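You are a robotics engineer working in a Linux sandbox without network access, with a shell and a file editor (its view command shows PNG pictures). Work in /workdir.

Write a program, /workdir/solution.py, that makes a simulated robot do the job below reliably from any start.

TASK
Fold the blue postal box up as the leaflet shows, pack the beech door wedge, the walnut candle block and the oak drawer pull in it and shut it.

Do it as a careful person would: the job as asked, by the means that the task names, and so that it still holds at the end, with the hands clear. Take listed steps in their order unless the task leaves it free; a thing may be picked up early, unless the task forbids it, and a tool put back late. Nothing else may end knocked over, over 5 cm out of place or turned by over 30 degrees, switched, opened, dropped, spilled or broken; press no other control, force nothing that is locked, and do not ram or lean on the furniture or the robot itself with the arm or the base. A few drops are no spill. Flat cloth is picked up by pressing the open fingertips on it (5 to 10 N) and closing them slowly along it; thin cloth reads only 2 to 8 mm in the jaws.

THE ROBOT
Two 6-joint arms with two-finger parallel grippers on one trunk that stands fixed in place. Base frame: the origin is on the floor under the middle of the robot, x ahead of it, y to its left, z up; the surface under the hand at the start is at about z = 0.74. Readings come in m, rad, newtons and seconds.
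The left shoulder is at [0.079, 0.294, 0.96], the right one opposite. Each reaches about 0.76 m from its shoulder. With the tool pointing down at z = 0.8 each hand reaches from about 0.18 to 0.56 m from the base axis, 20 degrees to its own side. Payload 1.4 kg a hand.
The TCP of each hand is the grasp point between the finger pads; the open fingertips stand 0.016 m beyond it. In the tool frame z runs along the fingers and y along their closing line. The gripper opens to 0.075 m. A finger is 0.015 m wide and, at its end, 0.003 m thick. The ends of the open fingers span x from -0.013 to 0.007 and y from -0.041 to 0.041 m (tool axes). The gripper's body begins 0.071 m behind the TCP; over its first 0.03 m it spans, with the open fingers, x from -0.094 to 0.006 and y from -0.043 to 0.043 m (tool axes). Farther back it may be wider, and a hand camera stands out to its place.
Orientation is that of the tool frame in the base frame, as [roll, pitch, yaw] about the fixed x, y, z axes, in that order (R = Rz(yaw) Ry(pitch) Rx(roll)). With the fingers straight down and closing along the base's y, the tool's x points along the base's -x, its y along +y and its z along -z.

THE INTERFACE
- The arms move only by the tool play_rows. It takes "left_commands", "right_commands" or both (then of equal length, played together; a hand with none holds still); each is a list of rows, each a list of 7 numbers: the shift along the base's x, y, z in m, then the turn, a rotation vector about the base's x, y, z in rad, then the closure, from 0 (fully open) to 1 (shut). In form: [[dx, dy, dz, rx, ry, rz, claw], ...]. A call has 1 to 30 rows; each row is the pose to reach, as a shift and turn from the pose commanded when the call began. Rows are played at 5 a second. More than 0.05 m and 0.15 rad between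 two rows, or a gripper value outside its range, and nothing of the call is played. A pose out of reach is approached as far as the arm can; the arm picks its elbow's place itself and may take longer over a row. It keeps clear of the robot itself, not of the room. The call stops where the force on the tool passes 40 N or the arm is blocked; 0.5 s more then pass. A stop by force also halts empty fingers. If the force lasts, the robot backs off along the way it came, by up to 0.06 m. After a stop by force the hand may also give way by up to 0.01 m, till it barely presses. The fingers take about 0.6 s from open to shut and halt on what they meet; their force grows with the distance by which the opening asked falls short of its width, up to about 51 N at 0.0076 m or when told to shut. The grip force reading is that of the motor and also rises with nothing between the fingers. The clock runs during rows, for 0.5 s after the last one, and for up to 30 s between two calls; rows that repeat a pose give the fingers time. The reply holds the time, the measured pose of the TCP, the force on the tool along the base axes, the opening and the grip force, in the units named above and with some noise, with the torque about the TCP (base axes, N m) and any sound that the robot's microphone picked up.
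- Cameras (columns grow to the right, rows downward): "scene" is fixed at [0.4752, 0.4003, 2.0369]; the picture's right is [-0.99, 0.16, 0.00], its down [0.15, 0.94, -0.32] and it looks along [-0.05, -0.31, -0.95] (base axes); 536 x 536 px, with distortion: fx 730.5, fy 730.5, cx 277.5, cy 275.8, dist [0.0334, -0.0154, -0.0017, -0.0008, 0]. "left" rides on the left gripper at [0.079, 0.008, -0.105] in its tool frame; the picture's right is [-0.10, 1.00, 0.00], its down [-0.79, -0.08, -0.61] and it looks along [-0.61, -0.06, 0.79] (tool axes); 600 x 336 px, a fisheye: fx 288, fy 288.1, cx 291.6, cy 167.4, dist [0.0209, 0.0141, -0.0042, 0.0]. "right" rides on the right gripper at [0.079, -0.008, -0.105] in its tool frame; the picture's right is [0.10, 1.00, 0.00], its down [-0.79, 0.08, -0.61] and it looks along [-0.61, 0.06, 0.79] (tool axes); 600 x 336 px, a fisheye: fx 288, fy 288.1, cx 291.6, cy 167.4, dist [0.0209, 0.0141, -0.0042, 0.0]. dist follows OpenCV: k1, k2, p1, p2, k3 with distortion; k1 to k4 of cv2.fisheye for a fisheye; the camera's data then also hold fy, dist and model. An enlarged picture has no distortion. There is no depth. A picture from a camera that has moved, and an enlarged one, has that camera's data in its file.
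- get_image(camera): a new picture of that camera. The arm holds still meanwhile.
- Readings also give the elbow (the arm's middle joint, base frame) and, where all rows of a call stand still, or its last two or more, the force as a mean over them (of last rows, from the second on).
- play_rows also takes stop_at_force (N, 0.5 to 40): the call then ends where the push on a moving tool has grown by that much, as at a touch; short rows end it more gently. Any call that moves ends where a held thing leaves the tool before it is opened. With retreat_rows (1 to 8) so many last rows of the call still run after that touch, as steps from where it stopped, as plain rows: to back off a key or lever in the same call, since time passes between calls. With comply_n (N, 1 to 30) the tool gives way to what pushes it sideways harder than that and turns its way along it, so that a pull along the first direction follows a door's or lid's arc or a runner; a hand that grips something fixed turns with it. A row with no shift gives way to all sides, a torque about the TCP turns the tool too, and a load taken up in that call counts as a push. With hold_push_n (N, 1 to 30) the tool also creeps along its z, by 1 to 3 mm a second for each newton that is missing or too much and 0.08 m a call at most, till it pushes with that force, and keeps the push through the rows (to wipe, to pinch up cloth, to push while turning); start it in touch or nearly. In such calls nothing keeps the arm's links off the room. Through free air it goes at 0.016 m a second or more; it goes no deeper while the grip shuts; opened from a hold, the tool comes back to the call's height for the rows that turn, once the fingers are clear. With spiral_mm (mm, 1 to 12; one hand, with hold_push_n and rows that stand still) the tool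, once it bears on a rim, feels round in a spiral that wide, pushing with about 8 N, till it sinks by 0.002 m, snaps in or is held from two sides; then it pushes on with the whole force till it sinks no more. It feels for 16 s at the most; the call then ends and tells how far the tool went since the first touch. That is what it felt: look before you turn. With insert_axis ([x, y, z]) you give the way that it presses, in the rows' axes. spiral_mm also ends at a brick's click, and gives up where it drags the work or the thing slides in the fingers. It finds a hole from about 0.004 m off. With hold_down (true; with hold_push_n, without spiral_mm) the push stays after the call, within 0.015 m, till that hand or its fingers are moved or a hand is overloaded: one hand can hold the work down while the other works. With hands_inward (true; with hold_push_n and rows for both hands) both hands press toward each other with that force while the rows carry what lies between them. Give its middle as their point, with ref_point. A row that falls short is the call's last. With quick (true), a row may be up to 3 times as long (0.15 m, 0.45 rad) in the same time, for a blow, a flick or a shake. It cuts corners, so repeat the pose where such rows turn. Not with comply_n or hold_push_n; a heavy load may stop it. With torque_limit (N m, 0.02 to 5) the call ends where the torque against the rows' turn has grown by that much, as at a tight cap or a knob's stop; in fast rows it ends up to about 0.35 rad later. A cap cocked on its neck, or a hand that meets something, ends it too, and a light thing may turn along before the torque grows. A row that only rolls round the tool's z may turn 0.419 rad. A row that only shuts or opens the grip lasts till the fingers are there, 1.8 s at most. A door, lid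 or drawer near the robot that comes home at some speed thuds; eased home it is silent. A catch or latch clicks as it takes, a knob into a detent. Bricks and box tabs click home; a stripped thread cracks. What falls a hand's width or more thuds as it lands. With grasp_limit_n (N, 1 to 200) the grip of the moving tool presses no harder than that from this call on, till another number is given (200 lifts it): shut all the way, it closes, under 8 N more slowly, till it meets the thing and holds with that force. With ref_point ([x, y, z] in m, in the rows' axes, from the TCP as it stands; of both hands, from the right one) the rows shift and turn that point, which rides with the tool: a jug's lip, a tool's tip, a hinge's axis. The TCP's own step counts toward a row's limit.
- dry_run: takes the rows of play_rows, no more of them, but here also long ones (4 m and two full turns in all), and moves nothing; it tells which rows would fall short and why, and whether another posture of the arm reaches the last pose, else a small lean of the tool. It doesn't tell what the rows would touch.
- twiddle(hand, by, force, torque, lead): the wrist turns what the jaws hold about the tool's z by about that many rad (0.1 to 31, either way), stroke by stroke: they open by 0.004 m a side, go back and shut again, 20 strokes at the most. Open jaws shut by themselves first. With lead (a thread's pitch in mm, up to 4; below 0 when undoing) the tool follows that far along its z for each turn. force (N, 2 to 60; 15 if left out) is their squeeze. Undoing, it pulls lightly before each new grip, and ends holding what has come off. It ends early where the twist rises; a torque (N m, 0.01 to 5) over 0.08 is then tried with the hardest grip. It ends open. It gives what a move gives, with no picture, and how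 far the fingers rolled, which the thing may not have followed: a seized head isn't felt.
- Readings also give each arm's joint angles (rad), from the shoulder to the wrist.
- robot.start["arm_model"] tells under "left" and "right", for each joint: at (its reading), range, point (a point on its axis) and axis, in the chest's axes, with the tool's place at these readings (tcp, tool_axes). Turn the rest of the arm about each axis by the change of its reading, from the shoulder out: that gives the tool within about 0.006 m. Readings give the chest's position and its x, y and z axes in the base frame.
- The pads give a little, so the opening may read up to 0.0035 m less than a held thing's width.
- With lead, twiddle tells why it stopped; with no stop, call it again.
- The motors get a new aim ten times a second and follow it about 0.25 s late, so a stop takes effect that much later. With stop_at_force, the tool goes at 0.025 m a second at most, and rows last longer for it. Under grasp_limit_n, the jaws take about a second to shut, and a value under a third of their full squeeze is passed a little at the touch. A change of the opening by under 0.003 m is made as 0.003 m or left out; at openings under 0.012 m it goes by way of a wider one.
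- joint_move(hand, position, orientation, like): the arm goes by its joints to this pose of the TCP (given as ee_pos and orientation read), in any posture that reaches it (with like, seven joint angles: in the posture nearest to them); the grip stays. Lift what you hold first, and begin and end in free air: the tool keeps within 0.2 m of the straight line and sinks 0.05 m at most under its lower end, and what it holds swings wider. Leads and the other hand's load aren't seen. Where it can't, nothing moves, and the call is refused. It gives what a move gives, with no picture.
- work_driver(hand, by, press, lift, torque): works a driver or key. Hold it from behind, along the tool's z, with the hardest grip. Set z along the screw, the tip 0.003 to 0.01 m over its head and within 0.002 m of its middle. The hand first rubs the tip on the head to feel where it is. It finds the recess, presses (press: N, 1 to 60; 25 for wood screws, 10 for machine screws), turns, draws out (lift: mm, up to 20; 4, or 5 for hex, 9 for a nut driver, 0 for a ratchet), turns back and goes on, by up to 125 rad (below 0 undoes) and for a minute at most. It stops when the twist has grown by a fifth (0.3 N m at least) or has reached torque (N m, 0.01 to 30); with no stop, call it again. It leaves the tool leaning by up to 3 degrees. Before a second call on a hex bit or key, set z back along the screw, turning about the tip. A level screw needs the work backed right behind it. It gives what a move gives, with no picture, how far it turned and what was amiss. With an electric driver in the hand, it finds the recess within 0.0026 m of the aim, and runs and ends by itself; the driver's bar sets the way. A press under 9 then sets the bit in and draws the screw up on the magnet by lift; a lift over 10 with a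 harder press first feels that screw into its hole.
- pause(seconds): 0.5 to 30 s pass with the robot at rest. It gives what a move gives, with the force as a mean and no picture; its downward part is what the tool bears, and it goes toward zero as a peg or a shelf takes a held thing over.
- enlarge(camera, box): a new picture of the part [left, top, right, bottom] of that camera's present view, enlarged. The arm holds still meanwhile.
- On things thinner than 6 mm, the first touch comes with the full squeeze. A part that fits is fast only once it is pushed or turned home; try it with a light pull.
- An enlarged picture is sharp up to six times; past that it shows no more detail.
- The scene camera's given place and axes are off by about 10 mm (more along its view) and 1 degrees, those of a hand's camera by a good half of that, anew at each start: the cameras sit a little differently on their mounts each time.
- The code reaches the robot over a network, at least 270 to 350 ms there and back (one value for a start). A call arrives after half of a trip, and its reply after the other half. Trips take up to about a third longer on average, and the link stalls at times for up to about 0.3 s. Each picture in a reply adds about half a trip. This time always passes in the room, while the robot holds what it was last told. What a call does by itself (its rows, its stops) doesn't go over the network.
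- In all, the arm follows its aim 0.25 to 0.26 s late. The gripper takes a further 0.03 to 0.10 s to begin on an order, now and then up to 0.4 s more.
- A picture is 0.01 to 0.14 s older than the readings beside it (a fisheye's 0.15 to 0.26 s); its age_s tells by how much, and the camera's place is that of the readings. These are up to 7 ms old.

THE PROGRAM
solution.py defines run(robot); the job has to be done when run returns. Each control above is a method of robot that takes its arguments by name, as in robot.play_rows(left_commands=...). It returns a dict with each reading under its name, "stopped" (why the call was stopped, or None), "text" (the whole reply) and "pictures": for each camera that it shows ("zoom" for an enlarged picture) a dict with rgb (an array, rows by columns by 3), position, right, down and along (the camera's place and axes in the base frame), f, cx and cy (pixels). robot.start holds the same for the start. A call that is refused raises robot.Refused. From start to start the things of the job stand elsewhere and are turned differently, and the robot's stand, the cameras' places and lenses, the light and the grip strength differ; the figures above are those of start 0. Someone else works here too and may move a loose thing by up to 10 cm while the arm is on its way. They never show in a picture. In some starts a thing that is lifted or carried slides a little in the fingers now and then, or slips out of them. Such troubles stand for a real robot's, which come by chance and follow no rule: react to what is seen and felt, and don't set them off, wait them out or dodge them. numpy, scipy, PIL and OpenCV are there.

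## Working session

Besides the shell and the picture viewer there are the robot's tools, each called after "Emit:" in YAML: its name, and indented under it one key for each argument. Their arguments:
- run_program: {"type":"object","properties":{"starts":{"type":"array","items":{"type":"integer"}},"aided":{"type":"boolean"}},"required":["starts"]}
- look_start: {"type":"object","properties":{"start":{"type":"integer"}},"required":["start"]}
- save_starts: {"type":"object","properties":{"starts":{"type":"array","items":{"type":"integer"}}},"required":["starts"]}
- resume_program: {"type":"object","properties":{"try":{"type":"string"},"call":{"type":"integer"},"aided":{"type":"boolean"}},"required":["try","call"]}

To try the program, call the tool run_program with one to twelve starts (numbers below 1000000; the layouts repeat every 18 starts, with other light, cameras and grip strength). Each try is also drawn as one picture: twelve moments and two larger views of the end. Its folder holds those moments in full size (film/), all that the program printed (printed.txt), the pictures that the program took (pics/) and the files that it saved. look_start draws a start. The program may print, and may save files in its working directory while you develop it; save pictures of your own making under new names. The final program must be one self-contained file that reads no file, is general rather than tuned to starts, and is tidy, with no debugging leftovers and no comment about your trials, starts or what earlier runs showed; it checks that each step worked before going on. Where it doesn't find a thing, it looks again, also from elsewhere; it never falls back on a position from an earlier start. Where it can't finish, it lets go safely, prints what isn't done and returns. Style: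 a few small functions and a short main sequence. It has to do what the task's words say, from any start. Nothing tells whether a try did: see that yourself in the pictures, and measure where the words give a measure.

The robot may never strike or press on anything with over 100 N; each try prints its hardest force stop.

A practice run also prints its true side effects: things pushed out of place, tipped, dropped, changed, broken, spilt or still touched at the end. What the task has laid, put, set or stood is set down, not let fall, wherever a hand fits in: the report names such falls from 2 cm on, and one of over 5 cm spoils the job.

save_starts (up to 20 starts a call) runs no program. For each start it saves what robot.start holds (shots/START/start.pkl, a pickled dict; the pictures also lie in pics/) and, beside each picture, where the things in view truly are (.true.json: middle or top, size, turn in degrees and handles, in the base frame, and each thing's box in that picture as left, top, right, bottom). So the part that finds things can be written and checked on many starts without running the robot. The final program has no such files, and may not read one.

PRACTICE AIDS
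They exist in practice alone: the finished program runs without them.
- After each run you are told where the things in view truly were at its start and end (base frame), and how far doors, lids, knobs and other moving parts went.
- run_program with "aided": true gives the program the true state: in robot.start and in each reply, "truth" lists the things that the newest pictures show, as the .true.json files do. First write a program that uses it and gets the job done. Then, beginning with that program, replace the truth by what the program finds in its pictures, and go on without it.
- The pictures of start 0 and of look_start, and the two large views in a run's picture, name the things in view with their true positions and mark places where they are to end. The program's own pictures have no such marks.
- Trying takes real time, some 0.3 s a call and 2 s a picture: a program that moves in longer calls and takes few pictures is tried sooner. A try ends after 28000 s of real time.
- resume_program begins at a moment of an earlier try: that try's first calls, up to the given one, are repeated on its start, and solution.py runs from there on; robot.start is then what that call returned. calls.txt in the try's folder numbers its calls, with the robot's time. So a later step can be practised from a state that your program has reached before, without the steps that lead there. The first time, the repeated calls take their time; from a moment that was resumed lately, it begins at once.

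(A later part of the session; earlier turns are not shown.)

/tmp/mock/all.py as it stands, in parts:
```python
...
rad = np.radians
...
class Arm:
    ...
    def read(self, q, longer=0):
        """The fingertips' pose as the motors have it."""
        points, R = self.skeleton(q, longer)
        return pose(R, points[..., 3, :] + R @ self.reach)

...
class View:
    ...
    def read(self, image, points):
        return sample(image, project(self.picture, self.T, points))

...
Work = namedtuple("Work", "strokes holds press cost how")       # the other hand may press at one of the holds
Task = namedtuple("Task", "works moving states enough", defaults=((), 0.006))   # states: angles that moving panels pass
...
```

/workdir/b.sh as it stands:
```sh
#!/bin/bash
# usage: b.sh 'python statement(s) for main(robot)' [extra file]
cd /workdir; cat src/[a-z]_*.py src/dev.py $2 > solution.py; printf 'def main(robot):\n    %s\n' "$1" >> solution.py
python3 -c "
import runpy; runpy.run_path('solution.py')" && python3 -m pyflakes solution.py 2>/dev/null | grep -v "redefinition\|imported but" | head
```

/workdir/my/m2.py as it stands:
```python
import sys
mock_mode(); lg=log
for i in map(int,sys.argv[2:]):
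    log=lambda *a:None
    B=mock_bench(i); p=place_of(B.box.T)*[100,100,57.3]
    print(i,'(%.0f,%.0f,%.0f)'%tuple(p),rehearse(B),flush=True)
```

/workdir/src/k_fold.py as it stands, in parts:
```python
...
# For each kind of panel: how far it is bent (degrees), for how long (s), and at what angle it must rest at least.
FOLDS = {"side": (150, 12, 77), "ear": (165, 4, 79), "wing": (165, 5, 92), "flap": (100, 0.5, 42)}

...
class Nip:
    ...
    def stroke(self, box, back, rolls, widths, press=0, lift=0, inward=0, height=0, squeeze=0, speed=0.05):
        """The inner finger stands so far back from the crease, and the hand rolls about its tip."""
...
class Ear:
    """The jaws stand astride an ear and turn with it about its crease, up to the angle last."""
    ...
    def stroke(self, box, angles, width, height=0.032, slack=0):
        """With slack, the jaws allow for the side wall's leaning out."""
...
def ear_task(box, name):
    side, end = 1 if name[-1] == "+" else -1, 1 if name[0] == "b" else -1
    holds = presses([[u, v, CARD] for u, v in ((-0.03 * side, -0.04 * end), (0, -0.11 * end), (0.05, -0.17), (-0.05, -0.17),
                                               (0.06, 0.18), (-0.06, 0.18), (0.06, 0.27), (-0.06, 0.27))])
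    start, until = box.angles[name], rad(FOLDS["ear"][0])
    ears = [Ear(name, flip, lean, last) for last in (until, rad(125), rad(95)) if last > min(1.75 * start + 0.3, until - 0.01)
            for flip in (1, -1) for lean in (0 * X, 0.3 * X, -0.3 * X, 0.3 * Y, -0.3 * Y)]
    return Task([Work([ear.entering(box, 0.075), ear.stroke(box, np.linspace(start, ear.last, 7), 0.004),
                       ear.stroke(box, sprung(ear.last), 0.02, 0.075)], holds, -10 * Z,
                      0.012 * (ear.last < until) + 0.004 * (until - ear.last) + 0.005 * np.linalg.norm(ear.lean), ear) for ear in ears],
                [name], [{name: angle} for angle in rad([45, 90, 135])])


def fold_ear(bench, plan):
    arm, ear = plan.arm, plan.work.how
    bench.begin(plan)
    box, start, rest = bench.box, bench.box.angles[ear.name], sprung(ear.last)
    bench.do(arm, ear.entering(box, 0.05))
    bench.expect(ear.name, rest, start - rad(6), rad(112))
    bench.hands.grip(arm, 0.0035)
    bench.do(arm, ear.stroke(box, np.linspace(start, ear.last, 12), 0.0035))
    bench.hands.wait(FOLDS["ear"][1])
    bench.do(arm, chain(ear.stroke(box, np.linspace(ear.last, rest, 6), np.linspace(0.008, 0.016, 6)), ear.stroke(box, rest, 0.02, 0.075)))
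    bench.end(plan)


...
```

View /workdir/runs/060_start4/film.png

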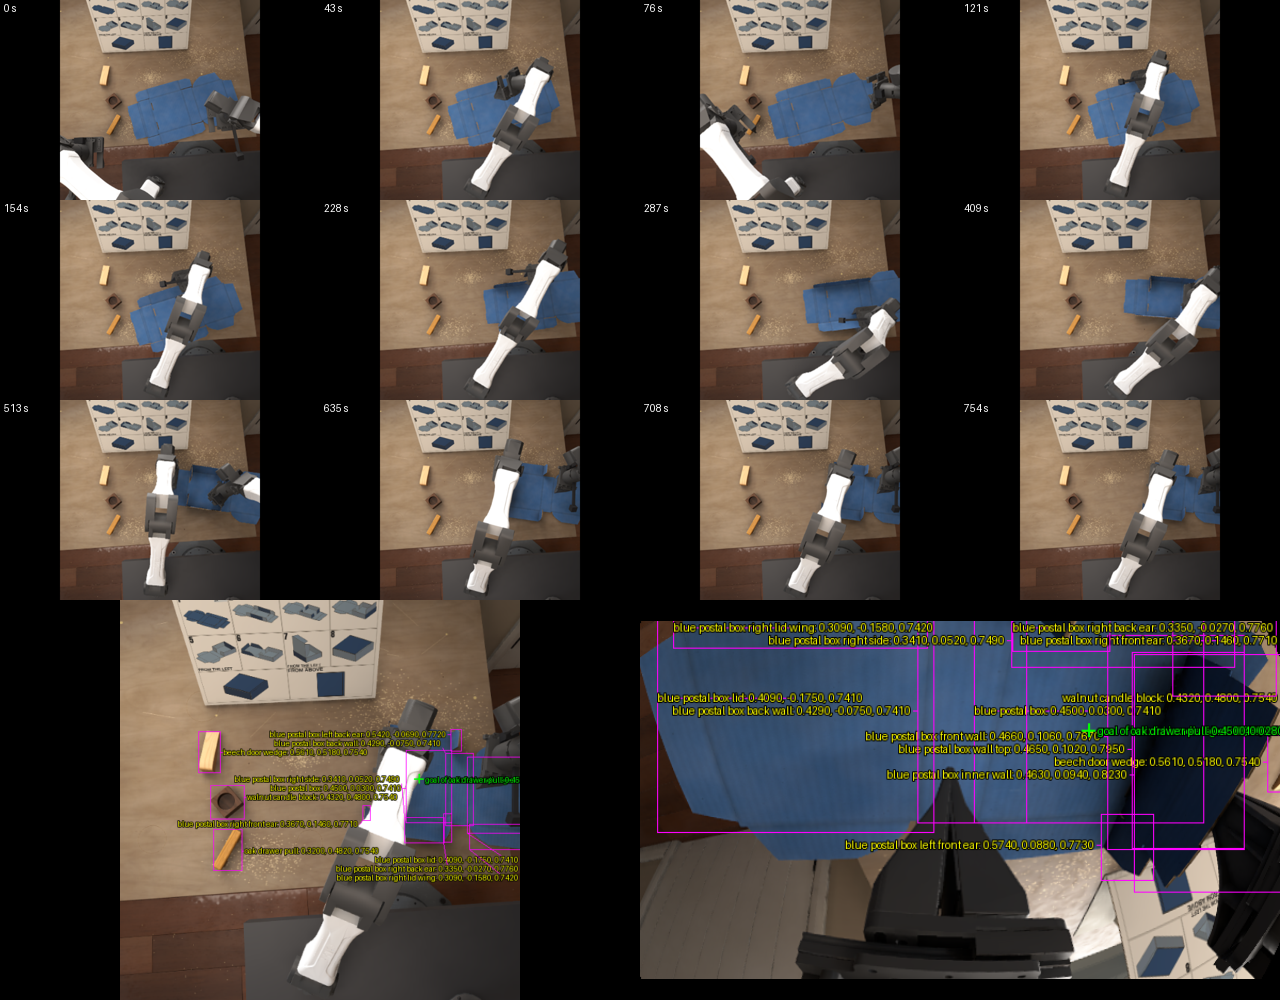

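```bash
cd /workdir; for r in 056_start0 056_start1; do echo == $r; awk '/STEP 4/{f=1} /CHECKPOINT 4/{f=0} f' runs/$r/log.txt | grep -Ev "route|joint_move|bend" | sed -e 's/  */ /g; s/\[ /[/g; s/ [0-9]*s\]/]/; s/flex \[[^]]*\] \[[^]]*\]//' | cut -c1-150; grep "CHECKPOINT 3" runs/$r/log.txt | cut -c1-200; done
```

```text
== 056_start0
[320] STEP 4 rolling the inner wall in
[320] plan ['front'] 0.010 left p[-0. -213. 81.] cam -0 lean 0 to -180 HOLD p[-0. 110. 4.] cam 0 lean 12 to -0
[323] look share 0.65 0.1s moved 3 err 1.6 -0.9 0.2 front:+3 | 
[325] at [2 -109 94] off [2 1 3]  F [-1 -1 -2] w44 front=81 rim=11 inner=6 frontE+=88
[326] at [1 -75 83] off [1 20 -4]  F [-1 -3 5] w50 front=96 rim=23 inner=13 side+=80 frontE+=135 frontE-=108
[327] at [1 -70 65] off [1 14 -1]  F [-1 0 7] w50 front=95 rim=51 side+=79 frontE+=123 side-=76 frontE-=115
[328] at [1 -67 57] off [1 13 6]  F [1 0 10] w42 front=93 rim=63 inner=15 side+=82 frontE+=112 side-=81 frontE-=117
[329] at [1 -64 55] off [1 14 14]  F [0 1 13] w36 front=92 rim=67 inner=14 side+=84 frontE+=114 side-=83 frontE-=119
[330] at [1 -63 52] off [1 16 20]  F [-3 2 17] w36 rim=68 inner=17 side-=84 frontE-=120
[331] at [1 -65 44] off [1 16 20]  F [1 1 15] w36 front=91 rim=80 inner=20 side+=91 frontE+=110 side-=91 frontE-=111
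[332] at [1 -65 44] off [1 19 29]  F [-1 4 20] w33 rim=81 side+=92 side-=92 frontE-=110
[333] at [1 -66 43] off [1 21 35]  F [-4 3 23] w33 inner=21 frontE+=109
[334] at [2 -66 42] off [2 23 40]  F [-3 5 26] w33 inner=22 frontE-=109
[335] at [1 -67 42] off [1 25 47]  F [-1 4 27] w31 rim=80 inner=24 frontE+=108 frontE-=108
[336] at [2 -67 40] off [2 27 53]  F [1 4 28] w31 rim=79 inner=27
[337] at [2 -67 38] off [2 29 57]  F [2 3 31] w31 front=90 rim=77 inner=32 frontE+=106 frontE-=106
[338] TEXT ['stopped in row 3 (left hand): the force on the tool passed its limit at 40 N (the readings are from after the stop); the commanded pose i
[338] at [1 -68 5] off [1 32 31]  F [1 0 2] w27 rim=97 inner=62 side+=90 frontE+=90 side-=90 frontE-=90
[340] at [4 -77 14] off [4 1 -7]  F [-2 1 -6] w9 rim=71 inner=109 back=3 side+=89 side-=89 box=(387, 36, 158.0, 3)
[341] at [1 -78 4] off [1 0 -6]  F [-2 1 11] w9 rim=76 inner=104 back=0 box=(387, 36, 158.0, 0)
[342] at [2 -77 2] off [2 1 -7]  F [-3 1 2] w11 inner=103 side+=88 side-=88
[343] at [2 -79 2] off [2 -1 -7]  F [-2 0 3] w15 
[344] at [1 -69 62] off [-1 10 -15]  F [0 4 -9] w19 back=12 box=(387, 35, 158.0, 12)
[348] look share 0.42 1.1s moved 3 err 4.1 -1.2 -0.1 | back=0 side+=89 side-=89? box=(387, 37, 158.0, 0)
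[349] TEXT ['heard: click, click']
[349] at [-1 -73 69] off [-1 2 1]  F [0 -1 -3] w2 rim=81 inner=98
[352] look share 0.57 0.1s moved 2 err 2.1 -2.3 0.1 front:+4 | box=(387, 36, 158.0, 0)
[320 704s] CHECKPOINT 3 call 320 real 1025 front=32 rim=6 inner=1 side+=81 backE+=92 frontE+=87 side-=72 backE-=96 frontE-=93 box=(387, 37, 158.0, 0)
== 056_start1
[258] STEP 4 rolling the inner wall in
[258] plan ['front'] 0.010 left p[-0. -221. 67.] cam -0 lean 0 to -180 HOLD p[-0. 110. 4.] cam -0 lean 12 to -0
[261] look share 0.56 0.1s moved 2 err 0.5 -1.5 -0.0 backE-:+3 | 
[263] at [-3 -107 91] off [-3 3 1]  F [7 -7 1] w44 front=70 rim=36 inner=7 back=2 box=(388, 38, -175.0, 2)
[264] at [-4 -74 76] off [-4 11 -5]  F [8 -7 2] w50 front=92 rim=44 inner=9 back=0 side+=81 frontE+=102 side-=82 frontE-=104 box=(388, 38, -175.0, 0)
[265] at [-4 -69 64] off [-4 7 2]  F [0 -2 7] w47 rim=59 inner=14 side+=82 frontE+=104
[266] at [-4 -65 57] off [-4 8 9]  F [-1 -1 11] w42 rim=56 inner=30 side+=83 side-=83
[267] at [-4 -63 53] off [-4 10 15]  F [-2 -1 14] w37 rim=59 inner=33 side+=84 side-=84
[268] at [-4 -63 49] off [-4 12 20]  F [-1 1 16] w35 front=91 rim=50 inner=53 side+=85 frontE+=102 side-=85 frontE-=102
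[269] at [-2 -68 18] off [-2 9 -4]  F [0 1 5] w34 front=89 rim=78 inner=70 side+=88 frontE+=91 side-=88 frontE-=91
[271] at [-1 -76 17] off [-1 2 -4]  F [-1 1 4] w9 front=90 rim=73 inner=107 frontE+=90 frontE-=90
[272] at [-1 -76 17] off [-1 2 7]  F [-2 0 16] w9 
[273] at [-1 -76 2] off [-1 2 -7]  F [2 -1 3] w12 rim=72 inner=106
[274] at [-1 -77 2] off [-1 1 -7]  F [1 -1 2] w15 inner=107
[275] at [2 -74 77] off [3 3 1]  F [0 -1 -3] w18 
[277] look share 0.60 0.7s moved 1 err 0.0 -1.1 0.1 | 
[278] at [0 -71 70] off [0 4 2]  F [-1 1 -3] w4 rim=77 inner=102 side+=89 side-=89
[279] TEXT ['heard: click, click']
[279] at [49 -72 67] off [4 3 0]  F [0 -1 -3] w4 rim=81 inner=98
[282] look share 0.62 0.1s moved 0 err 0.1 -1.0 0.1 | 
[258 600s] CHECKPOINT 3 call 258 real 898 front=25 rim=21 inner=1 flap=1? side+=82 wing+=1? backE+=94 frontE+=94 side-=83 wing-=1? backE-=92 frontE-=88 box=(388, 38, -175.0, 0)
```

```bash
cd /workdir; cat src/d_box.py; sed -n 60,175p src/h_plan.py
```

```text
# ---------------------------------------------------------------- the box

def mirrored(half):
    return half + [(-u, v) for u, v in half[::-1]]


def box_panels():
    """Name: (parent, a point of the crease, outward direction, outline), flat, from the floor's middle.

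    u runs across the blank and v toward the lid; the figures are in mm."""
    panels = {
        "floor": (None, (0, 0), (0, 1), mirrored([(86.5, -81.5), (86.5, 81.5)])),
        "front": ("floor", (0, -81.5), (0, -1), mirrored([(88, -132.3), (88, -81.5)])),
        "rim": ("front", (0, -132.3), (0, -1), mirrored([(84, -139.2), (84, -132.3)])),
        "inner": ("rim", (0, -139.2), (0, -1), mirrored([(80.9, -188.3), (83.7, -139.2)])),
        "back": ("floor", (0, 81.5), (0, 1), mirrored([(86.4, 81.5), (86.4, 132.5)])),
        "lid": ("back", (0, 132.5), (0, 1), mirrored([(82.5, 132.5), (82.5, 285.3)])),
        "flap": ("lid", (0, 285.3), (0, 1), mirrored([(77, 285.3), (65.5, 327.5)]))}
    ear = [(89.8, 78.5), (135.6, 78.5), (135.6, 118), (125.9, 137.3), (89.8, 137.3)]
    wing = [(82, 138.4), (89.5, 139.7), (98.5, 145.6), (106.5, 154), (116, 168.6), (124.6, 185.6),
            (124.6, 261.7), (82, 278)]
    for s, tag in ((1, "+"), (-1, "-")):
        wall = [(86.5, -78.5), (137.4, -78.5), (137.4, 78.5), (86.5, 78.5)]
        panels["side" + tag] = ("floor", (86.5 * s, 0), (s, 0), [(u * s, v) for u, v in wall][::s])
        panels["wing" + tag] = ("lid", (82 * s, 0), (s, 0), [(u * s, v) for u, v in wing][::s])
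        for e, end in ((1, "back ear"), (-1, "front ear")):
            panels[end + tag] = ("side" + tag, (0, 78.5 * e), (0, e), [(u * s, v * e) for u, v in ear][::s * e])
    return {name: (parent, np.r_[np.array(at) / 1e3, CARD / 2], np.r_[out, 0.0], np.array(outline) / 1e3)
            for name, (parent, at, out, outline) in panels.items()}


PANELS = box_panels()


class Box:
    """Where the box stands and how far each crease is folded."""

    def __init__(self, T, angles=None):
        self.T, self.angles = T, dict.fromkeys(PANELS, 0.0) | (angles or {})

    def frame(self, name):
        """Takes points of the flat blank's panel to where they are now."""
        parent, at, out, _ = PANELS[name]
        if parent is None:
            return self.T
        R = turn(np.cross(out, Z) * self.angles[name])
        return self.frame(parent) @ pose(R, at - R @ at)

    def frames(self):
        return np.array([self.frame(name) for name in PANELS])

    def folded(self, angles):
        return Box(self.T, self.angles | angles)

    def crease(self, name):
        """The frame of a panel's crease in that of the box: x leads on into the unfolded panel, z to the inside."""
        parent, at, out, _ = PANELS[name]
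        return inv(self.T) @ self.frame(parent) @ pose(np.c_[out, np.cross(Z, out), Z], at)

    def corners(self, names=PANELS):
        """Of these panels, in the box's frame."""
        local = Box(np.eye(4), self.angles)
        return np.vstack([apply(local.frame(n), np.c_[PANELS[n][3], 0 * PANELS[n][3][:, 0]]) for n in names])

    def blocks(self, names=PANELS):
        """Blocks round those of these panels that don't lie on the table."""
        blocks = [(self.frame(n), np.r_[PANELS[n][3].min(0), 0], np.r_[PANELS[n][3].max(0), CARD]) for n in names]
        return [(T, low, high) for T, low, high in blocks if T[2, 2] < 0.99 or T[2, 3] > TABLE + 0.01]


def depth(name):
    """How far a panel reaches from its crease."""
    _, at, out, outline = PANELS[name]
    return ((outline - at[:2]) @ out[:2]).max()


def family(name):
    """A panel and all that hang on it."""
    return [name] + [n for child, panel in PANELS.items() if panel[0] == name for n in family(child)]


def edge_points(name, step=0.005):
    """Points round a flat panel, the outward direction at each, and whether the card is cut there."""
    outline, found = np.pad(PANELS[name][3], ((0, 0), (0, 1))), []
    creases = [panel[1:3] for other, panel in PANELS.items() if panel[0] and name in (other, panel[0])]
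    for a, b in zip(outline, np.roll(outline, -1, 0)):
        count, along = int((np.linalg.norm(b - a) - 0.001) / step), unit(b - a)
        cut = not any(abs((a - at) @ out) + abs((b - at) @ out) < 0.002 for at, out in creases)
        for p in (a + b) / 2 + np.outer(np.arange(count) - (count - 1) / 2, along * step):
            if not (p[1] < -0.188 and 0.028 < abs(p[0]) < 0.067):       # the tabs stand out here
                found.append(np.r_[p, np.cross(along, Z), cut])
    return np.array(found)


def bounds(name):
    """The half planes whose common part is a flat panel."""
    outline = PANELS[name][3]
    normals = unit(np.roll(outline, -1, 0) - outline)[:, ::-1] * [1, -1]
    return np.resize(np.c_[normals, (normals * outline).sum(1)], (8, 3))


NAMES = list(PANELS)
EDGES = np.vstack([edge_points(name) for name in NAMES])
OWNERS = np.concatenate([[k] * len(edge_points(name)) for k, name in enumerate(NAMES)])
BOUNDS = np.array([bounds(name) for name in NAMES])
MOVES = np.array([[name in family(crease) for crease in NAMES[1:]] for name in NAMES])
    cost = 0.006 * (1 + down[:, 2, 2]) + np.linspace(0, 0.002, len(down))
    able = (arm.solve(down)[1] > 0.1) & (inside(table, down[:, :3, 3]) > 0.005)
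    best = -1, None
    if not able.any():
        return best
    down, cost = down[able], cost[able]
    _, middles, radii, room = elbow_room(arm, np.stack([down, backed(down, HOVER)]), 0, [[box.T[:3, :3] @ press], [0 * Z]], things, panels)
    room = np.minimum(room.min(0), AMPLE) - cost
    for batch in np.array_split(np.argsort(-room), len(room) // 40 + 1):
        if room[batch[0]] <= best[0] + 0.001:
            break
        apart = np.minimum(ball_gap((middles[:, 0, batch], radii), swept).min(0),
                           ball_gap((middles[0, 1, batch], radii), [part[:len(radii)] for part in swept]))
        score = np.minimum(room[batch], apart - 0.02 - cost[batch])
        if score.max() > best[0]:
            best = score.max(), inv(box.T) @ down[batch[score.argmax()]]
    return best


def joined(works):
    """The poses, openings and pushes of each work, as arrays."""
    return [np.array([np.concatenate([s[k] for s in work.strokes]) for work in works]) for k in range(3)]


def backing(table, T, pushes):
    """The room that the table's edge leaves to fingertips that press down hard."""
    return np.where(pushes[..., 2] < -10, (inside(table, T[..., :3, 3]) - 0.015) / 2, 1)


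def hopes(arms, places, table, works):
    """For each place of the box, the most room that the joints, the table and the robot's chest leave to any of the works."""
    poses, widths, pushes = joined(works)
    best = np.full(len(places), -1.0)
    for arm in arms:
        T = places[:, None, None] @ poses
        q, margin = arm.solve(T)
        room = np.minimum((np.minimum(margin, 2.25 - q[..., 2]) - 0.03) / 10, backing(table, T, pushes))
        room = np.minimum(room, gaps((apply(T, HAND[EXTREMES, :3]), HAND[EXTREMES, 3]), [CHEST]).min(-1) - 0.008)
        best = np.maximum(best, (np.minimum(room.min(-1), AMPLE) - [work.cost for work in works]).max(-1))
    return best


def choose(arms, box, things, table, task):
    """The arm and the way of working that leave the most room, with a hold for the other hand if one is asked for."""
    works, standing = task.works, box.blocks(set(PANELS) - set(task.moving))
    if not works:
        return Plan(-1, None, None, None)
    passing = standing + [block for angles in task.states for block in box.folded(angles).blocks(task.moving)]
    poses, widths, pushes = joined(works)
    options = []
    for arm in arms:
        q, middles, radii, room = elbow_room(arm, box.T @ poses, widths, wrench(pushes, box.T[:3, :3]), things, standing)
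        room = np.minimum(room, backing(table, box.T @ poses, pushes)).min(1)
        room = np.minimum(room, AMPLE) - [work.cost for work in works] - (np.abs(np.diff(q, axis=1)).max((1, 2)) > 2)
        options += [(room[k], arm, work, middles[:, k], radii) for k, work in enumerate(works)]
    best = Plan(-1, None, None, None)
    for room, arm, work, middles, radii in sorted(options, key=lambda option: -option[0])[:12]:
        if room <= max(best.room + 0.002, -0.015):
            break
        hold = None
        if work.holds is not None:
            other = arms[1 - arms.index(arm)]
            held, hold = best_hold(other, box, work, things, table, passing, outstanding(middles, radii))
            room = min(room, held - work.cost)
        if room > best.room:
            best = Plan(room, arm, work, hold)
    return best


def outstanding(middles, radii, count=7):
    """The balls of a few of an arm's postures, the first one first, that stand for all of them."""
    middles = middles.reshape(-1, len(radii), 3)
    picked = [0]
    for _ in range(count - 1):
        picked.append(np.abs(middles[:, None] - middles[picked]).max((2, 3)).min(1).argmax())
    return middles[picked].reshape(-1, 3), np.tile(radii, count)


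def standby(arm):
    """Joint angles with the hand out of the way, on its own side."""
    return arm.solve(pose(upright(np.pi + arm.aside), arm.foot * [1, 1, 0] + 0.26 * heading(arm.aside) + 0.98 * Z))[0]


def route(arms, goals, widths, things, panels, rng):
    """Joint angles for both arms to pass through on the way to their goals, clear of all things and of each other."""
    ends = np.array([[arm.goal for arm in arms], [goals.get(arm, arm.goal) for arm in arms]])
    free = np.array([arm in goals for arm in arms])[:, None]
    away = np.array([standby(arm) for arm in arms])
    best = np.inf, None
    for spread in (0, 0.1, 0.2, 0.3, 0.4, 0.4, 0.6, 0.6):
        count = 60 if spread else 1
        share = np.sort(rng.uniform(-0.3, 1.3, (count, 2, 2, 1)), 1).clip(0, 1) if spread else np.reshape([.3, .6], (1, 2, 1, 1))
        vias = ends[0] + share * (ends[1] - ends[0])
        vias += free * spread * (rng.uniform(0, 2, (count, 1, 2, 1)) ** 2 / 2 * (away - vias)
                                 + rng.normal(size=(count, 1, 2, 6)) * 0.6 - np.array([0, 1, 1, -2, 0, 0]) / 3)
        ways = np.concatenate([np.broadcast_to(ends[:1], (count, 1, 2, 6)), vias, np.broadcast_to(ends[1:], (count, 1, 2, 6))], 1)
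        q = np.concatenate([np.linspace(ways[:, k], ways[:, k + 1], 9, axis=1) for k in range(3)], 1)
        balls = [arm_balls(arm, q[:, :, k], max(arm.width, widths.get(arm, 0))) for k, arm in enumerate(arms)]
        rooms = [ball_gap(*balls) - 0.02]
        for k, arm in enumerate(arms):
            rooms += [gaps(balls[k], things).min(-1) - 0.01, np.minimum(gaps(balls[k], panels), over_table(balls[k])).min(-1),
                      arm.margin(q[:, :, k]) / 5]
        rooms = np.array(rooms)
        lack = (np.minimum(np.minimum(rooms[..., :1], rooms[..., -1:]) - 0.003, 0.015) - rooms).max((0, 2)).clip(0)
        cost = 1000 * lack + (np.abs(np.diff(ways, axis=1)) * [2, 2, 1, 1, 1, 1]).max((2, 3)).sum(1)
        if cost.min() < best[0]:
            best = cost.min(), ways[cost.argmin()], lack[cost.argmin()]
        if best[2] < 0.001:
            break
    log("route", spread, best[0], best[2])
    if best[2] > 0.012:
        raise Failed("no free way for the arms")
    return {arm: best[1][1:, k] for k, arm in enumerate(arms) if arm in goals}
```

```bash
cd /workdir; python3 - <<'E'
p='src/k_fold.py'; s=open(p).read()
s=s.replace('FOLDS = {"side": (150, 12, 77), "ear": (165, 4, 79),','FOLDS = {"side": (162, 12, 82), "ear": (158, 4, 77),')
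old=s[s.index("    ears = [Ear(name, flip, lean, last)"):s.index("    return Task([Work([ear.entering")]
new='''    ears = [Ear(name, flip, lean, last) for last in (until, rad(144), rad(120), rad(95)) if last > min(1.75 * start + 0.3, until - 0.01)
            for flip in (1, -1) for lean in (0 * X, 0.3 * X, -0.3 * X, 0.3 * Y, -0.3 * Y)
            if last < until or lean[1] * end <= 0]      # leant over the crease, a finger would push the side wall out
'''
s=s.replace(old,new)
s=s.replace("0.012 * (ear.last < until) + 0.004 * (until - ear.last)","0.012 * (ear.last < rad(140)) + 0.01 * (until - ear.last)")
s=s.replace("ear.stroke(box, np.linspace(ear.last, rest, 6), np.linspace(0.008, 0.016, 6))","ear.stroke(box, np.linspace(ear.last, rest, 6), np.linspace(0.0035, 0.016, 6))")
open(p,'w').write(s)
E
./b.sh 'auto(robot)'; cat my/mock_all.sh; cat src/g_shape.py
```

```text
#!/bin/bash
cd /workdir; python3 my/off.py my/m2.py 0 1 2 3 4 5 6 7 8 > /tmp/m_a.txt 2>&1 &
python3 my/off.py my/m2.py 9 10 11 12 13 14 15 16 17 > /tmp/m_b.txt 2>&1; wait; cat /tmp/m_a.txt /tmp/m_b.txt | sed -E "${1:-s/x/x/}" | cut -c1-330


# ---------------------------------------------------------------- clearances

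def beads(a, b, r0, r1, n):
    return np.linspace([*a, r0], [*b, r1], n) / 1e3


# Balls (x, y, z, radius) in the fingertips' frame that fill one finger and the rest of a hand.
FINGER = np.vstack([beads((3.5, 1, -2), (2, 4, -28), 2, 4.5, 3), beads((-3.5, 1, -2), (-22, 4, -28), 2, 4.5, 3),
                    beads((0, 7, -42), (-29, 7, -42), 7.5, 7, 2), beads((-4, 10, -57), (-46, 10, -57), 11, 10, 3),
                    beads((-5, 12, -74), (-85, 12, -76), 12, 11, 4)])
HAND = np.vstack([beads((-7, y, -95), (-79, y, -95), 17, 17, 4) for y in (-28, 0, 28)]
                 + [beads((-44, 0, -124), (-44, 0, -194), 31, 31, 3), beads((-82, 0, -117), (-82, 0, -117), 18, 18, 1),
                    beads((5, 0, -133), (55, 0, -133), 12, 12, 3), beads((85, 0, -130), (85, 0, -130), 21, 21, 1)])
EXTREMES = [3, 11, 14, 19]       # the balls of a hand that stand out farthest
TIPS = 12                        # so many of an arm's balls, the first ones, are meant to touch things
CHEST = (np.eye(4), np.array([-0.16, -0.46, 0.79]), np.array([0.169, 0.46, 0.848]))


def hand_balls(width, T, load=Arm.load):
    """Middles and radii of the balls that fill a hand with its fingertips at T."""
    sides = np.tile([1, -1], len(FINGER))[:, None]
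    hand = np.vstack([np.repeat(FINGER, 2, 0) * np.c_[sides ** 2, sides, sides ** 2, sides ** 2], HAND, load])
    spread = np.multiply.outer(width, np.vstack([sides * Y / 2, np.zeros((len(hand) - len(sides), 3))]))
    return apply(T, hand[:, :3] + spread), hand[:, 3]


def arm_balls(arm, q, width):
    """Middles and radii of the balls that fill an arm, but for its shoulder."""
    q = q + arm.error[0]
    shoulder, elbow, fore, wrist = np.moveaxis(arm.skeleton(q)[0][..., None, :], -3, 0)
    across = heading(arm.sign * q[..., :1] + np.pi / 2)
    up, out = np.cross(unit(fore - elbow), across), np.cross(unit(wrist - fore), across)
    s = np.linspace(0, 1, 6)[:, None]
    links = np.concatenate([shoulder + (elbow - shoulder) * s[3:], elbow + (fore - elbow) * s + 0.058 * (1 - s) * up,
                            (fore + wrist) / 2, wrist + 0.052 * out], -2)
    hand, radii = hand_balls(width, arm.read(q), arm.load)
    middles = np.concatenate([hand, links], -2)
    radii = np.r_[radii, np.array([35, 40, 45, 42, 38, 35, 33, 33, 36, 34, 37]) / 1e3]
    return np.float32(apply(arm.footing(arm.error), middles)), np.float32(radii)


def gaps(balls, blocks):
    """How far each ball stays from the nearest of some blocks (pose, low corner, high corner)."""
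    middles, radii = balls
    nearest = np.ones(middles.shape[:-1])
    for T, low, high in blocks:
        beyond = np.abs((middles - apply(T, (low + high) / 2)) @ T[:3, :3]) - (high - low) / 2
        nearest = np.minimum(nearest, np.sqrt((np.maximum(beyond, 0) ** 2).sum(-1)))
    return nearest - radii


def ball_gap(a, b):
    """How far two sets of balls stay apart."""
    square = (a[0] ** 2).sum(-1)[..., :, None] + (b[0] ** 2).sum(-1)[..., None, :] - 2 * a[0] @ np.swapaxes(b[0], -1, -2)
    return ((np.sqrt(np.abs(square)) - b[1]).min(-1) - a[1]).min(-1)


def over_table(balls):
    return balls[0][..., 2] - balls[1] - TABLE
```

Emit:
run_program:
  starts: [1,2,3,4,5,6,7,8,9,10,12,13]
  aided: true

```text
start 1: the program ran to its end; ended at 927 s after 425 calls; force stops 12, the hardest at 45 N; side effects: candle block on the floor; picture: runs/061_start1/film.png
truly, at the start (base frame, m): blue postal box middle [0.38, -0.143, 0.741], turned 101.0 degrees; beech door wedge middle [0.633, 0.01, 0.754], turned -156.0 degrees; blue postal box inside top [0.378, -0.143, 0.743], turned 101.0 degrees; walnut candle block middle [0.5, 0.126, 0.754], turned -155.0 degrees; oak drawer pull middle [0.536, 0.276, 0.754], turned -110.0 degrees; blue postal box back wall middle [0.275, -0.163, 0.741], turned to -0.0 degrees (shut 90.0, open 0.0); blue postal box right back ear middle [0.255, -0.053, 0.741], turned to 0.0 degrees (shut 90.0, open 0.0); blue postal box right side middle [0.359, -0.033, 0.741], turned to 0.0 degrees (shut 90.0, open 0.0); blue postal box lid middle [0.174, -0.181, 0.741], turned to 0.0 degrees (shut 90.0, open 0.0); blue postal box right lid wing middle [0.152, -0.082, 0.741], turned to 0.0 degrees (shut 90.0, open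 0.0); blue postal box left back ear middle [0.295, -0.273, 0.741], turned to 0.0 degrees (shut 90.0, open 0.0); blue postal box left side middle [0.4, -0.253, 0.741], turned to 0.0 degrees (shut 90.0, open 0.0); blue postal box front wall middle [0.485, -0.124, 0.741], turned to -0.0 degrees (shut 90.0, open 0.0); blue postal box right front ear middle [0.465, -0.013, 0.741], turned to -0.0 degrees (shut 90.0, open 0.0); blue postal box wall top middle [0.514, -0.118, 0.741], turned to -0.0 degrees (shut 90.0, open 0.0); blue postal box left lid wing middle [0.19, -0.282, 0.741], turned to 0.0 degrees (shut 90.0, open 0.0)
truly, at the end (base frame, m): blue postal box middle [0.388, 0.008, 0.741], turned 167.0 degrees; beech door wedge middle [0.638, 0.014, 0.754], turned -160.0 degrees; blue postal box inside top [0.388, 0.006, 0.743], turned 167.0 degrees; oak drawer pull middle [0.536, 0.276, 0.754], turned -110.0 degrees; blue postal box inner wall middle [0.414, 0.118, 0.784], turned to 58.6 degrees (shut 90.0, open 0.0); blue postal box back wall middle [0.363, -0.097, 0.742], turned to 0.2 degrees (shut 90.0, open 0.0); blue postal box right front ear middle [0.348, 0.097, 0.77], turned to 92.2 degrees (shut 90.0, open 0.0); blue postal box front wall middle [0.412, 0.111, 0.751], turned to 21.0 degrees (shut 90.0, open 0.0); blue postal box wall top middle [0.418, 0.134, 0.763], turned to 55.6 degrees (shut 90.0, open 0.0); blue postal box left back ear middle [0.428, -0.086, 0.77], turned to 82.0 degrees (shut 90.0, open 0.0); blue postal box left front ear middle [0.464, 0.069, 0.77], turned to 91.7 degrees (shut 90.0, open 0.0); blue postal box right back ear middle [0.31, -0.058, 0.77], turned to 81.8 degrees (shut 90.0, open 0.0); blue postal box lid middle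 [0.34, -0.196, 0.742], turned to -0.3 degrees (shut 90.0, open 0.0); blue postal box right side middle [0.301, 0.028, 0.767], turned to 84.2 degrees (shut 90.0, open 0.0); blue postal box left side middle [0.475, -0.013, 0.767], turned to 84.6 degrees (shut 90.0, open 0.0); blue postal box left lid wing middle [0.438, -0.222, 0.742], turned to 0.5 degrees (shut 90.0, open 0.0)
truly, parts that move: blue postal box back wall turns from 90 (shut) to 0 (open) degrees: -0 at the start, -1 to 16.8 on the way, 0.2 at the end; blue postal box right back ear turns from 90 (shut) to 0 (open) degrees: 0 at the start, -14.2 to 143 on the way, 81.8 at the end; blue postal box right side turns from 90 (shut) to 0 (open) degrees: 0 at the start, 0 to 142.9 on the way, 84.2 at the end; blue postal box lid turns from 90 (shut) to 0 (open) degrees: 0 at the start, -1 to 4.1 on the way, -0.3 at the end; blue postal box right lid wing turns from 90 (shut) to 0 (open) degrees: 0 at the start, 0 to 0.9 on the way, 0.8 at the end; blue postal box left back ear turns from 90 (shut) to 0 (open) degrees: 0 at the start, -14.9 to 142.5 on the way, 82 at the end; blue postal box left side turns from 90 (shut) to 0 (open) degrees: 0 at the start, 0 to 143.2 on the way, 84.6 at the end; blue postal box front wall turns from 90 (shut) to 0 (open) degrees: -0 at the start, -0.9 to 90.8 on the way, 21 at the end

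start 2: the program ran to its end; ended at 808 s after 358 calls; force stops 5, the hardest at 45 N; side effects: none; picture: runs/061_start2/film.png
truly, at the start (base frame, m): blue postal box middle [0.459, -0.03, 0.741], turned 140.0 degrees; beech door wedge middle [0.726, -0.023, 0.754], turned -10.0 degrees; blue postal box inside top [0.458, -0.031, 0.743], turned 140.0 degrees; walnut candle block middle [0.742, 0.121, 0.754], turned -53.0 degrees; oak drawer pull middle [0.644, 0.191, 0.754], turned -111.0 degrees; blue postal box lid middle [0.323, -0.189, 0.741], turned to 0.0 degrees (shut 90.0, open 0.0); blue postal box back wall middle [0.389, -0.111, 0.741], turned to -0.0 degrees (shut 90.0, open 0.0); blue postal box left lid wing middle [0.398, -0.257, 0.741], turned to 0.0 degrees (shut 90.0, open 0.0); blue postal box left back ear middle [0.475, -0.184, 0.741], turned to 0.0 degrees (shut 90.0, open 0.0); blue postal box right lid wing middle [0.244, -0.126, 0.741], turned to 0.0 degrees (shut 90.0, open 0.0); blue postal box right back ear middle [0.304, -0.038, 0.741], turned to 0.0 degrees (shut 90.0, open 0.0); blue postal box lid flap middle [0.26, -0.263, 0.741], turned to 0.0 degrees (shut 90.0, open 0.0); blue postal box right side middle [0.373, 0.043, 0.741], turned to 0.0 degrees (shut 90.0, open 0.0); blue postal box left side middle [0.544, -0.102, 0.741], turned to 0.0 degrees (shut 90.0, open 0.0); blue postal box right front ear middle [0.443, 0.125, 0.741], turned to -0.0 degrees (shut 90.0, open 0.0); blue postal box front wall middle [0.528, 0.052, 0.741], turned to -0.0 degrees (shut 90.0, open 0.0)
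truly, at the end (base frame, m): blue postal box middle [0.393, -0.046, 0.742], turned 180.0 degrees; beech door wedge middle [0.726, -0.023, 0.754], turned -10.0 degrees; blue postal box inside top [0.393, -0.048, 0.743], turned 180.0 degrees; walnut candle block middle [0.742, 0.121, 0.754], turned -53.0 degrees; oak drawer pull middle [0.644, 0.191, 0.754], turned -111.0 degrees; blue postal box back wall middle [0.393, -0.153, 0.742], turned to -0.0 degrees (shut 90.0, open 0.0); blue postal box right front ear middle [0.33, 0.031, 0.773], turned to 92.9 degrees (shut 90.0, open 0.0); blue postal box inner wall middle [0.394, 0.055, 0.75], turned to 36.4 degrees (shut 90.0, open 0.0); blue postal box left front ear middle [0.457, 0.03, 0.773], turned to 93.0 degrees (shut 90.0, open 0.0); blue postal box left back ear middle [0.457, -0.129, 0.773], turned to 81.4 degrees (shut 90.0, open 0.0); blue postal box front wall middle [0.394, 0.061, 0.747], turned to 12.1 degrees (shut 90.0, open 0.0); blue postal box right back ear middle [0.328, -0.126, 0.773], turned to 86.1 degrees (shut 90.0, open 0.0); blue postal box wall top middle [0.394, 0.082, 0.754], turned to 143.8 degrees (shut 90.0, open 0.0); blue postal box lid middle [0.392, -0.255, 0.741], turned to 0.0 degrees (shut 90.0, open 0.0); blue postal box right side middle [0.301, -0.045, 0.767], turned to 77.3 degrees (shut 90.0, open 0.0); blue postal box left side middle [0.485, -0.046, 0.767], turned to 77.3 degrees (shut 90.0, open 0.0)
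truly, parts that move: blue postal box lid turns from 90 (shut) to 0 (open) degrees: 0 at the start, -0.3 to 0.6 on the way, 0 at the end; blue postal box back wall turns from 90 (shut) to 0 (open) degrees: -0 at the start, -0.7 to 0.5 on the way, -0 at the end; blue postal box left lid wing turns from 90 (shut) to 0 (open) degrees: 0 at the start, 0 to 1.3 on the way, 1.1 at the end; blue postal box left back ear turns from 90 (shut) to 0 (open) degrees: 0 at the start, -5.9 to 142.8 on the way, 81.4 at the end; blue postal box right lid wing turns from 90 (shut) to 0 (open) degrees: 0 at the start, 0 to 0.2 on the way, 0.2 at the end; blue postal box right back ear turns from 90 (shut) to 0 (open) degrees: 0 at the start, -9.7 to 157.6 on the way, 86.1 at the end; blue postal box lid flap turns from 90 (shut) to 0 (open) degrees: 0 at the start, 0 to 0.6 on the way, 0.5 at the end; blue postal box right side turns from 90 (shut) to 0 (open) degrees: 0 at the start, 0 to 139.3 on the way, 77.3 at the end

start 3: the program ran to its end; ended at 693 s after 326 calls; force stops 2, the hardest at 45 N; side effects: none; picture: runs/061_start3/film.png
truly, at the start (base frame, m): blue postal box middle [0.441, -0.014, 0.741], turned 124.0 degrees; beech door wedge middle [0.748, 0.218, 0.754], turned 150.0 degrees; blue postal box inside top [0.44, -0.015, 0.743], turned 124.0 degrees; walnut candle block middle [0.643, 0.159, 0.754], turned 165.0 degrees; oak drawer pull middle [0.536, 0.213, 0.754], turned -47.0 degrees; blue postal box back wall middle [0.352, -0.074, 0.741], turned to -0.0 degrees (shut 90.0, open 0.0); blue postal box lid middle [0.268, -0.131, 0.741], turned to 0.0 degrees (shut 90.0, open 0.0); blue postal box right back ear middle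 [0.29, 0.019, 0.741], turned to 0.0 degrees (shut 90.0, open 0.0); blue postal box right lid wing middle [0.208, -0.048, 0.741], turned to 0.0 degrees (shut 90.0, open 0.0); blue postal box left back ear middle [0.415, -0.166, 0.741], turned to 0.0 degrees (shut 90.0, open 0.0); blue postal box left lid wing middle [0.322, -0.217, 0.741], turned to 0.0 degrees (shut 90.0, open 0.0); blue postal box lid flap middle [0.187, -0.185, 0.741], turned to 0.0 degrees (shut 90.0, open 0.0); blue postal box right side middle [0.378, 0.079, 0.741], turned to 0.0 degrees (shut 90.0, open 0.0); blue postal box left side middle [0.504, -0.107, 0.741], turned to 0.0 degrees (shut 90.0, open 0.0); blue postal box right front ear middle [0.468, 0.139, 0.741], turned to -0.0 degrees (shut 90.0, open 0.0); blue postal box front wall middle [0.53, 0.046, 0.741], turned to -0.0 degrees (shut 90.0, open 0.0)
truly, at the end (base frame, m): blue postal box middle [0.4, -0.028, 0.742], turned -176.0 degrees; beech door wedge middle [0.748, 0.218, 0.754], turned 150.0 degrees; blue postal box inside top [0.4, -0.03, 0.743], turned -176.0 degrees; walnut candle block middle [0.643, 0.159, 0.754], turned 165.0 degrees; oak drawer pull middle [0.536, 0.213, 0.754], turned -47.0 degrees; blue postal box inner wall middle [0.391, 0.097, 0.78], turned to 71.3 degrees (shut 90.0, open 0.0); blue postal box right front ear middle [0.334, 0.044, 0.771], turned to 91.6 degrees (shut 90.0, open 0.0); blue postal box back wall middle [0.408, -0.135, 0.741], turned to -0.0 degrees (shut 90.0, open 0.0); blue postal box front wall middle [0.392, 0.078, 0.747], turned to 13.0 degrees (shut 90.0, open 0.0); blue postal box wall top middle [0.39, 0.105, 0.755], turned to 31.2 degrees (shut 90.0, open 0.0); blue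 postal box right back ear middle [0.345, -0.112, 0.77], turned to 88.5 degrees (shut 90.0, open 0.0); blue postal box left back ear middle [0.469, -0.105, 0.772], turned to 82.6 degrees (shut 90.0, open 0.0); blue postal box left front ear middle [0.457, 0.054, 0.772], turned to 90.3 degrees (shut 90.0, open 0.0); blue postal box lid middle [0.416, -0.237, 0.741], turned to 0.0 degrees (shut 90.0, open 0.0); blue postal box right side middle [0.311, -0.035, 0.767], turned to 82.7 degrees (shut 90.0, open 0.0); blue postal box left side middle [0.491, -0.022, 0.767], turned to 79.3 degrees (shut 90.0, open 0.0)
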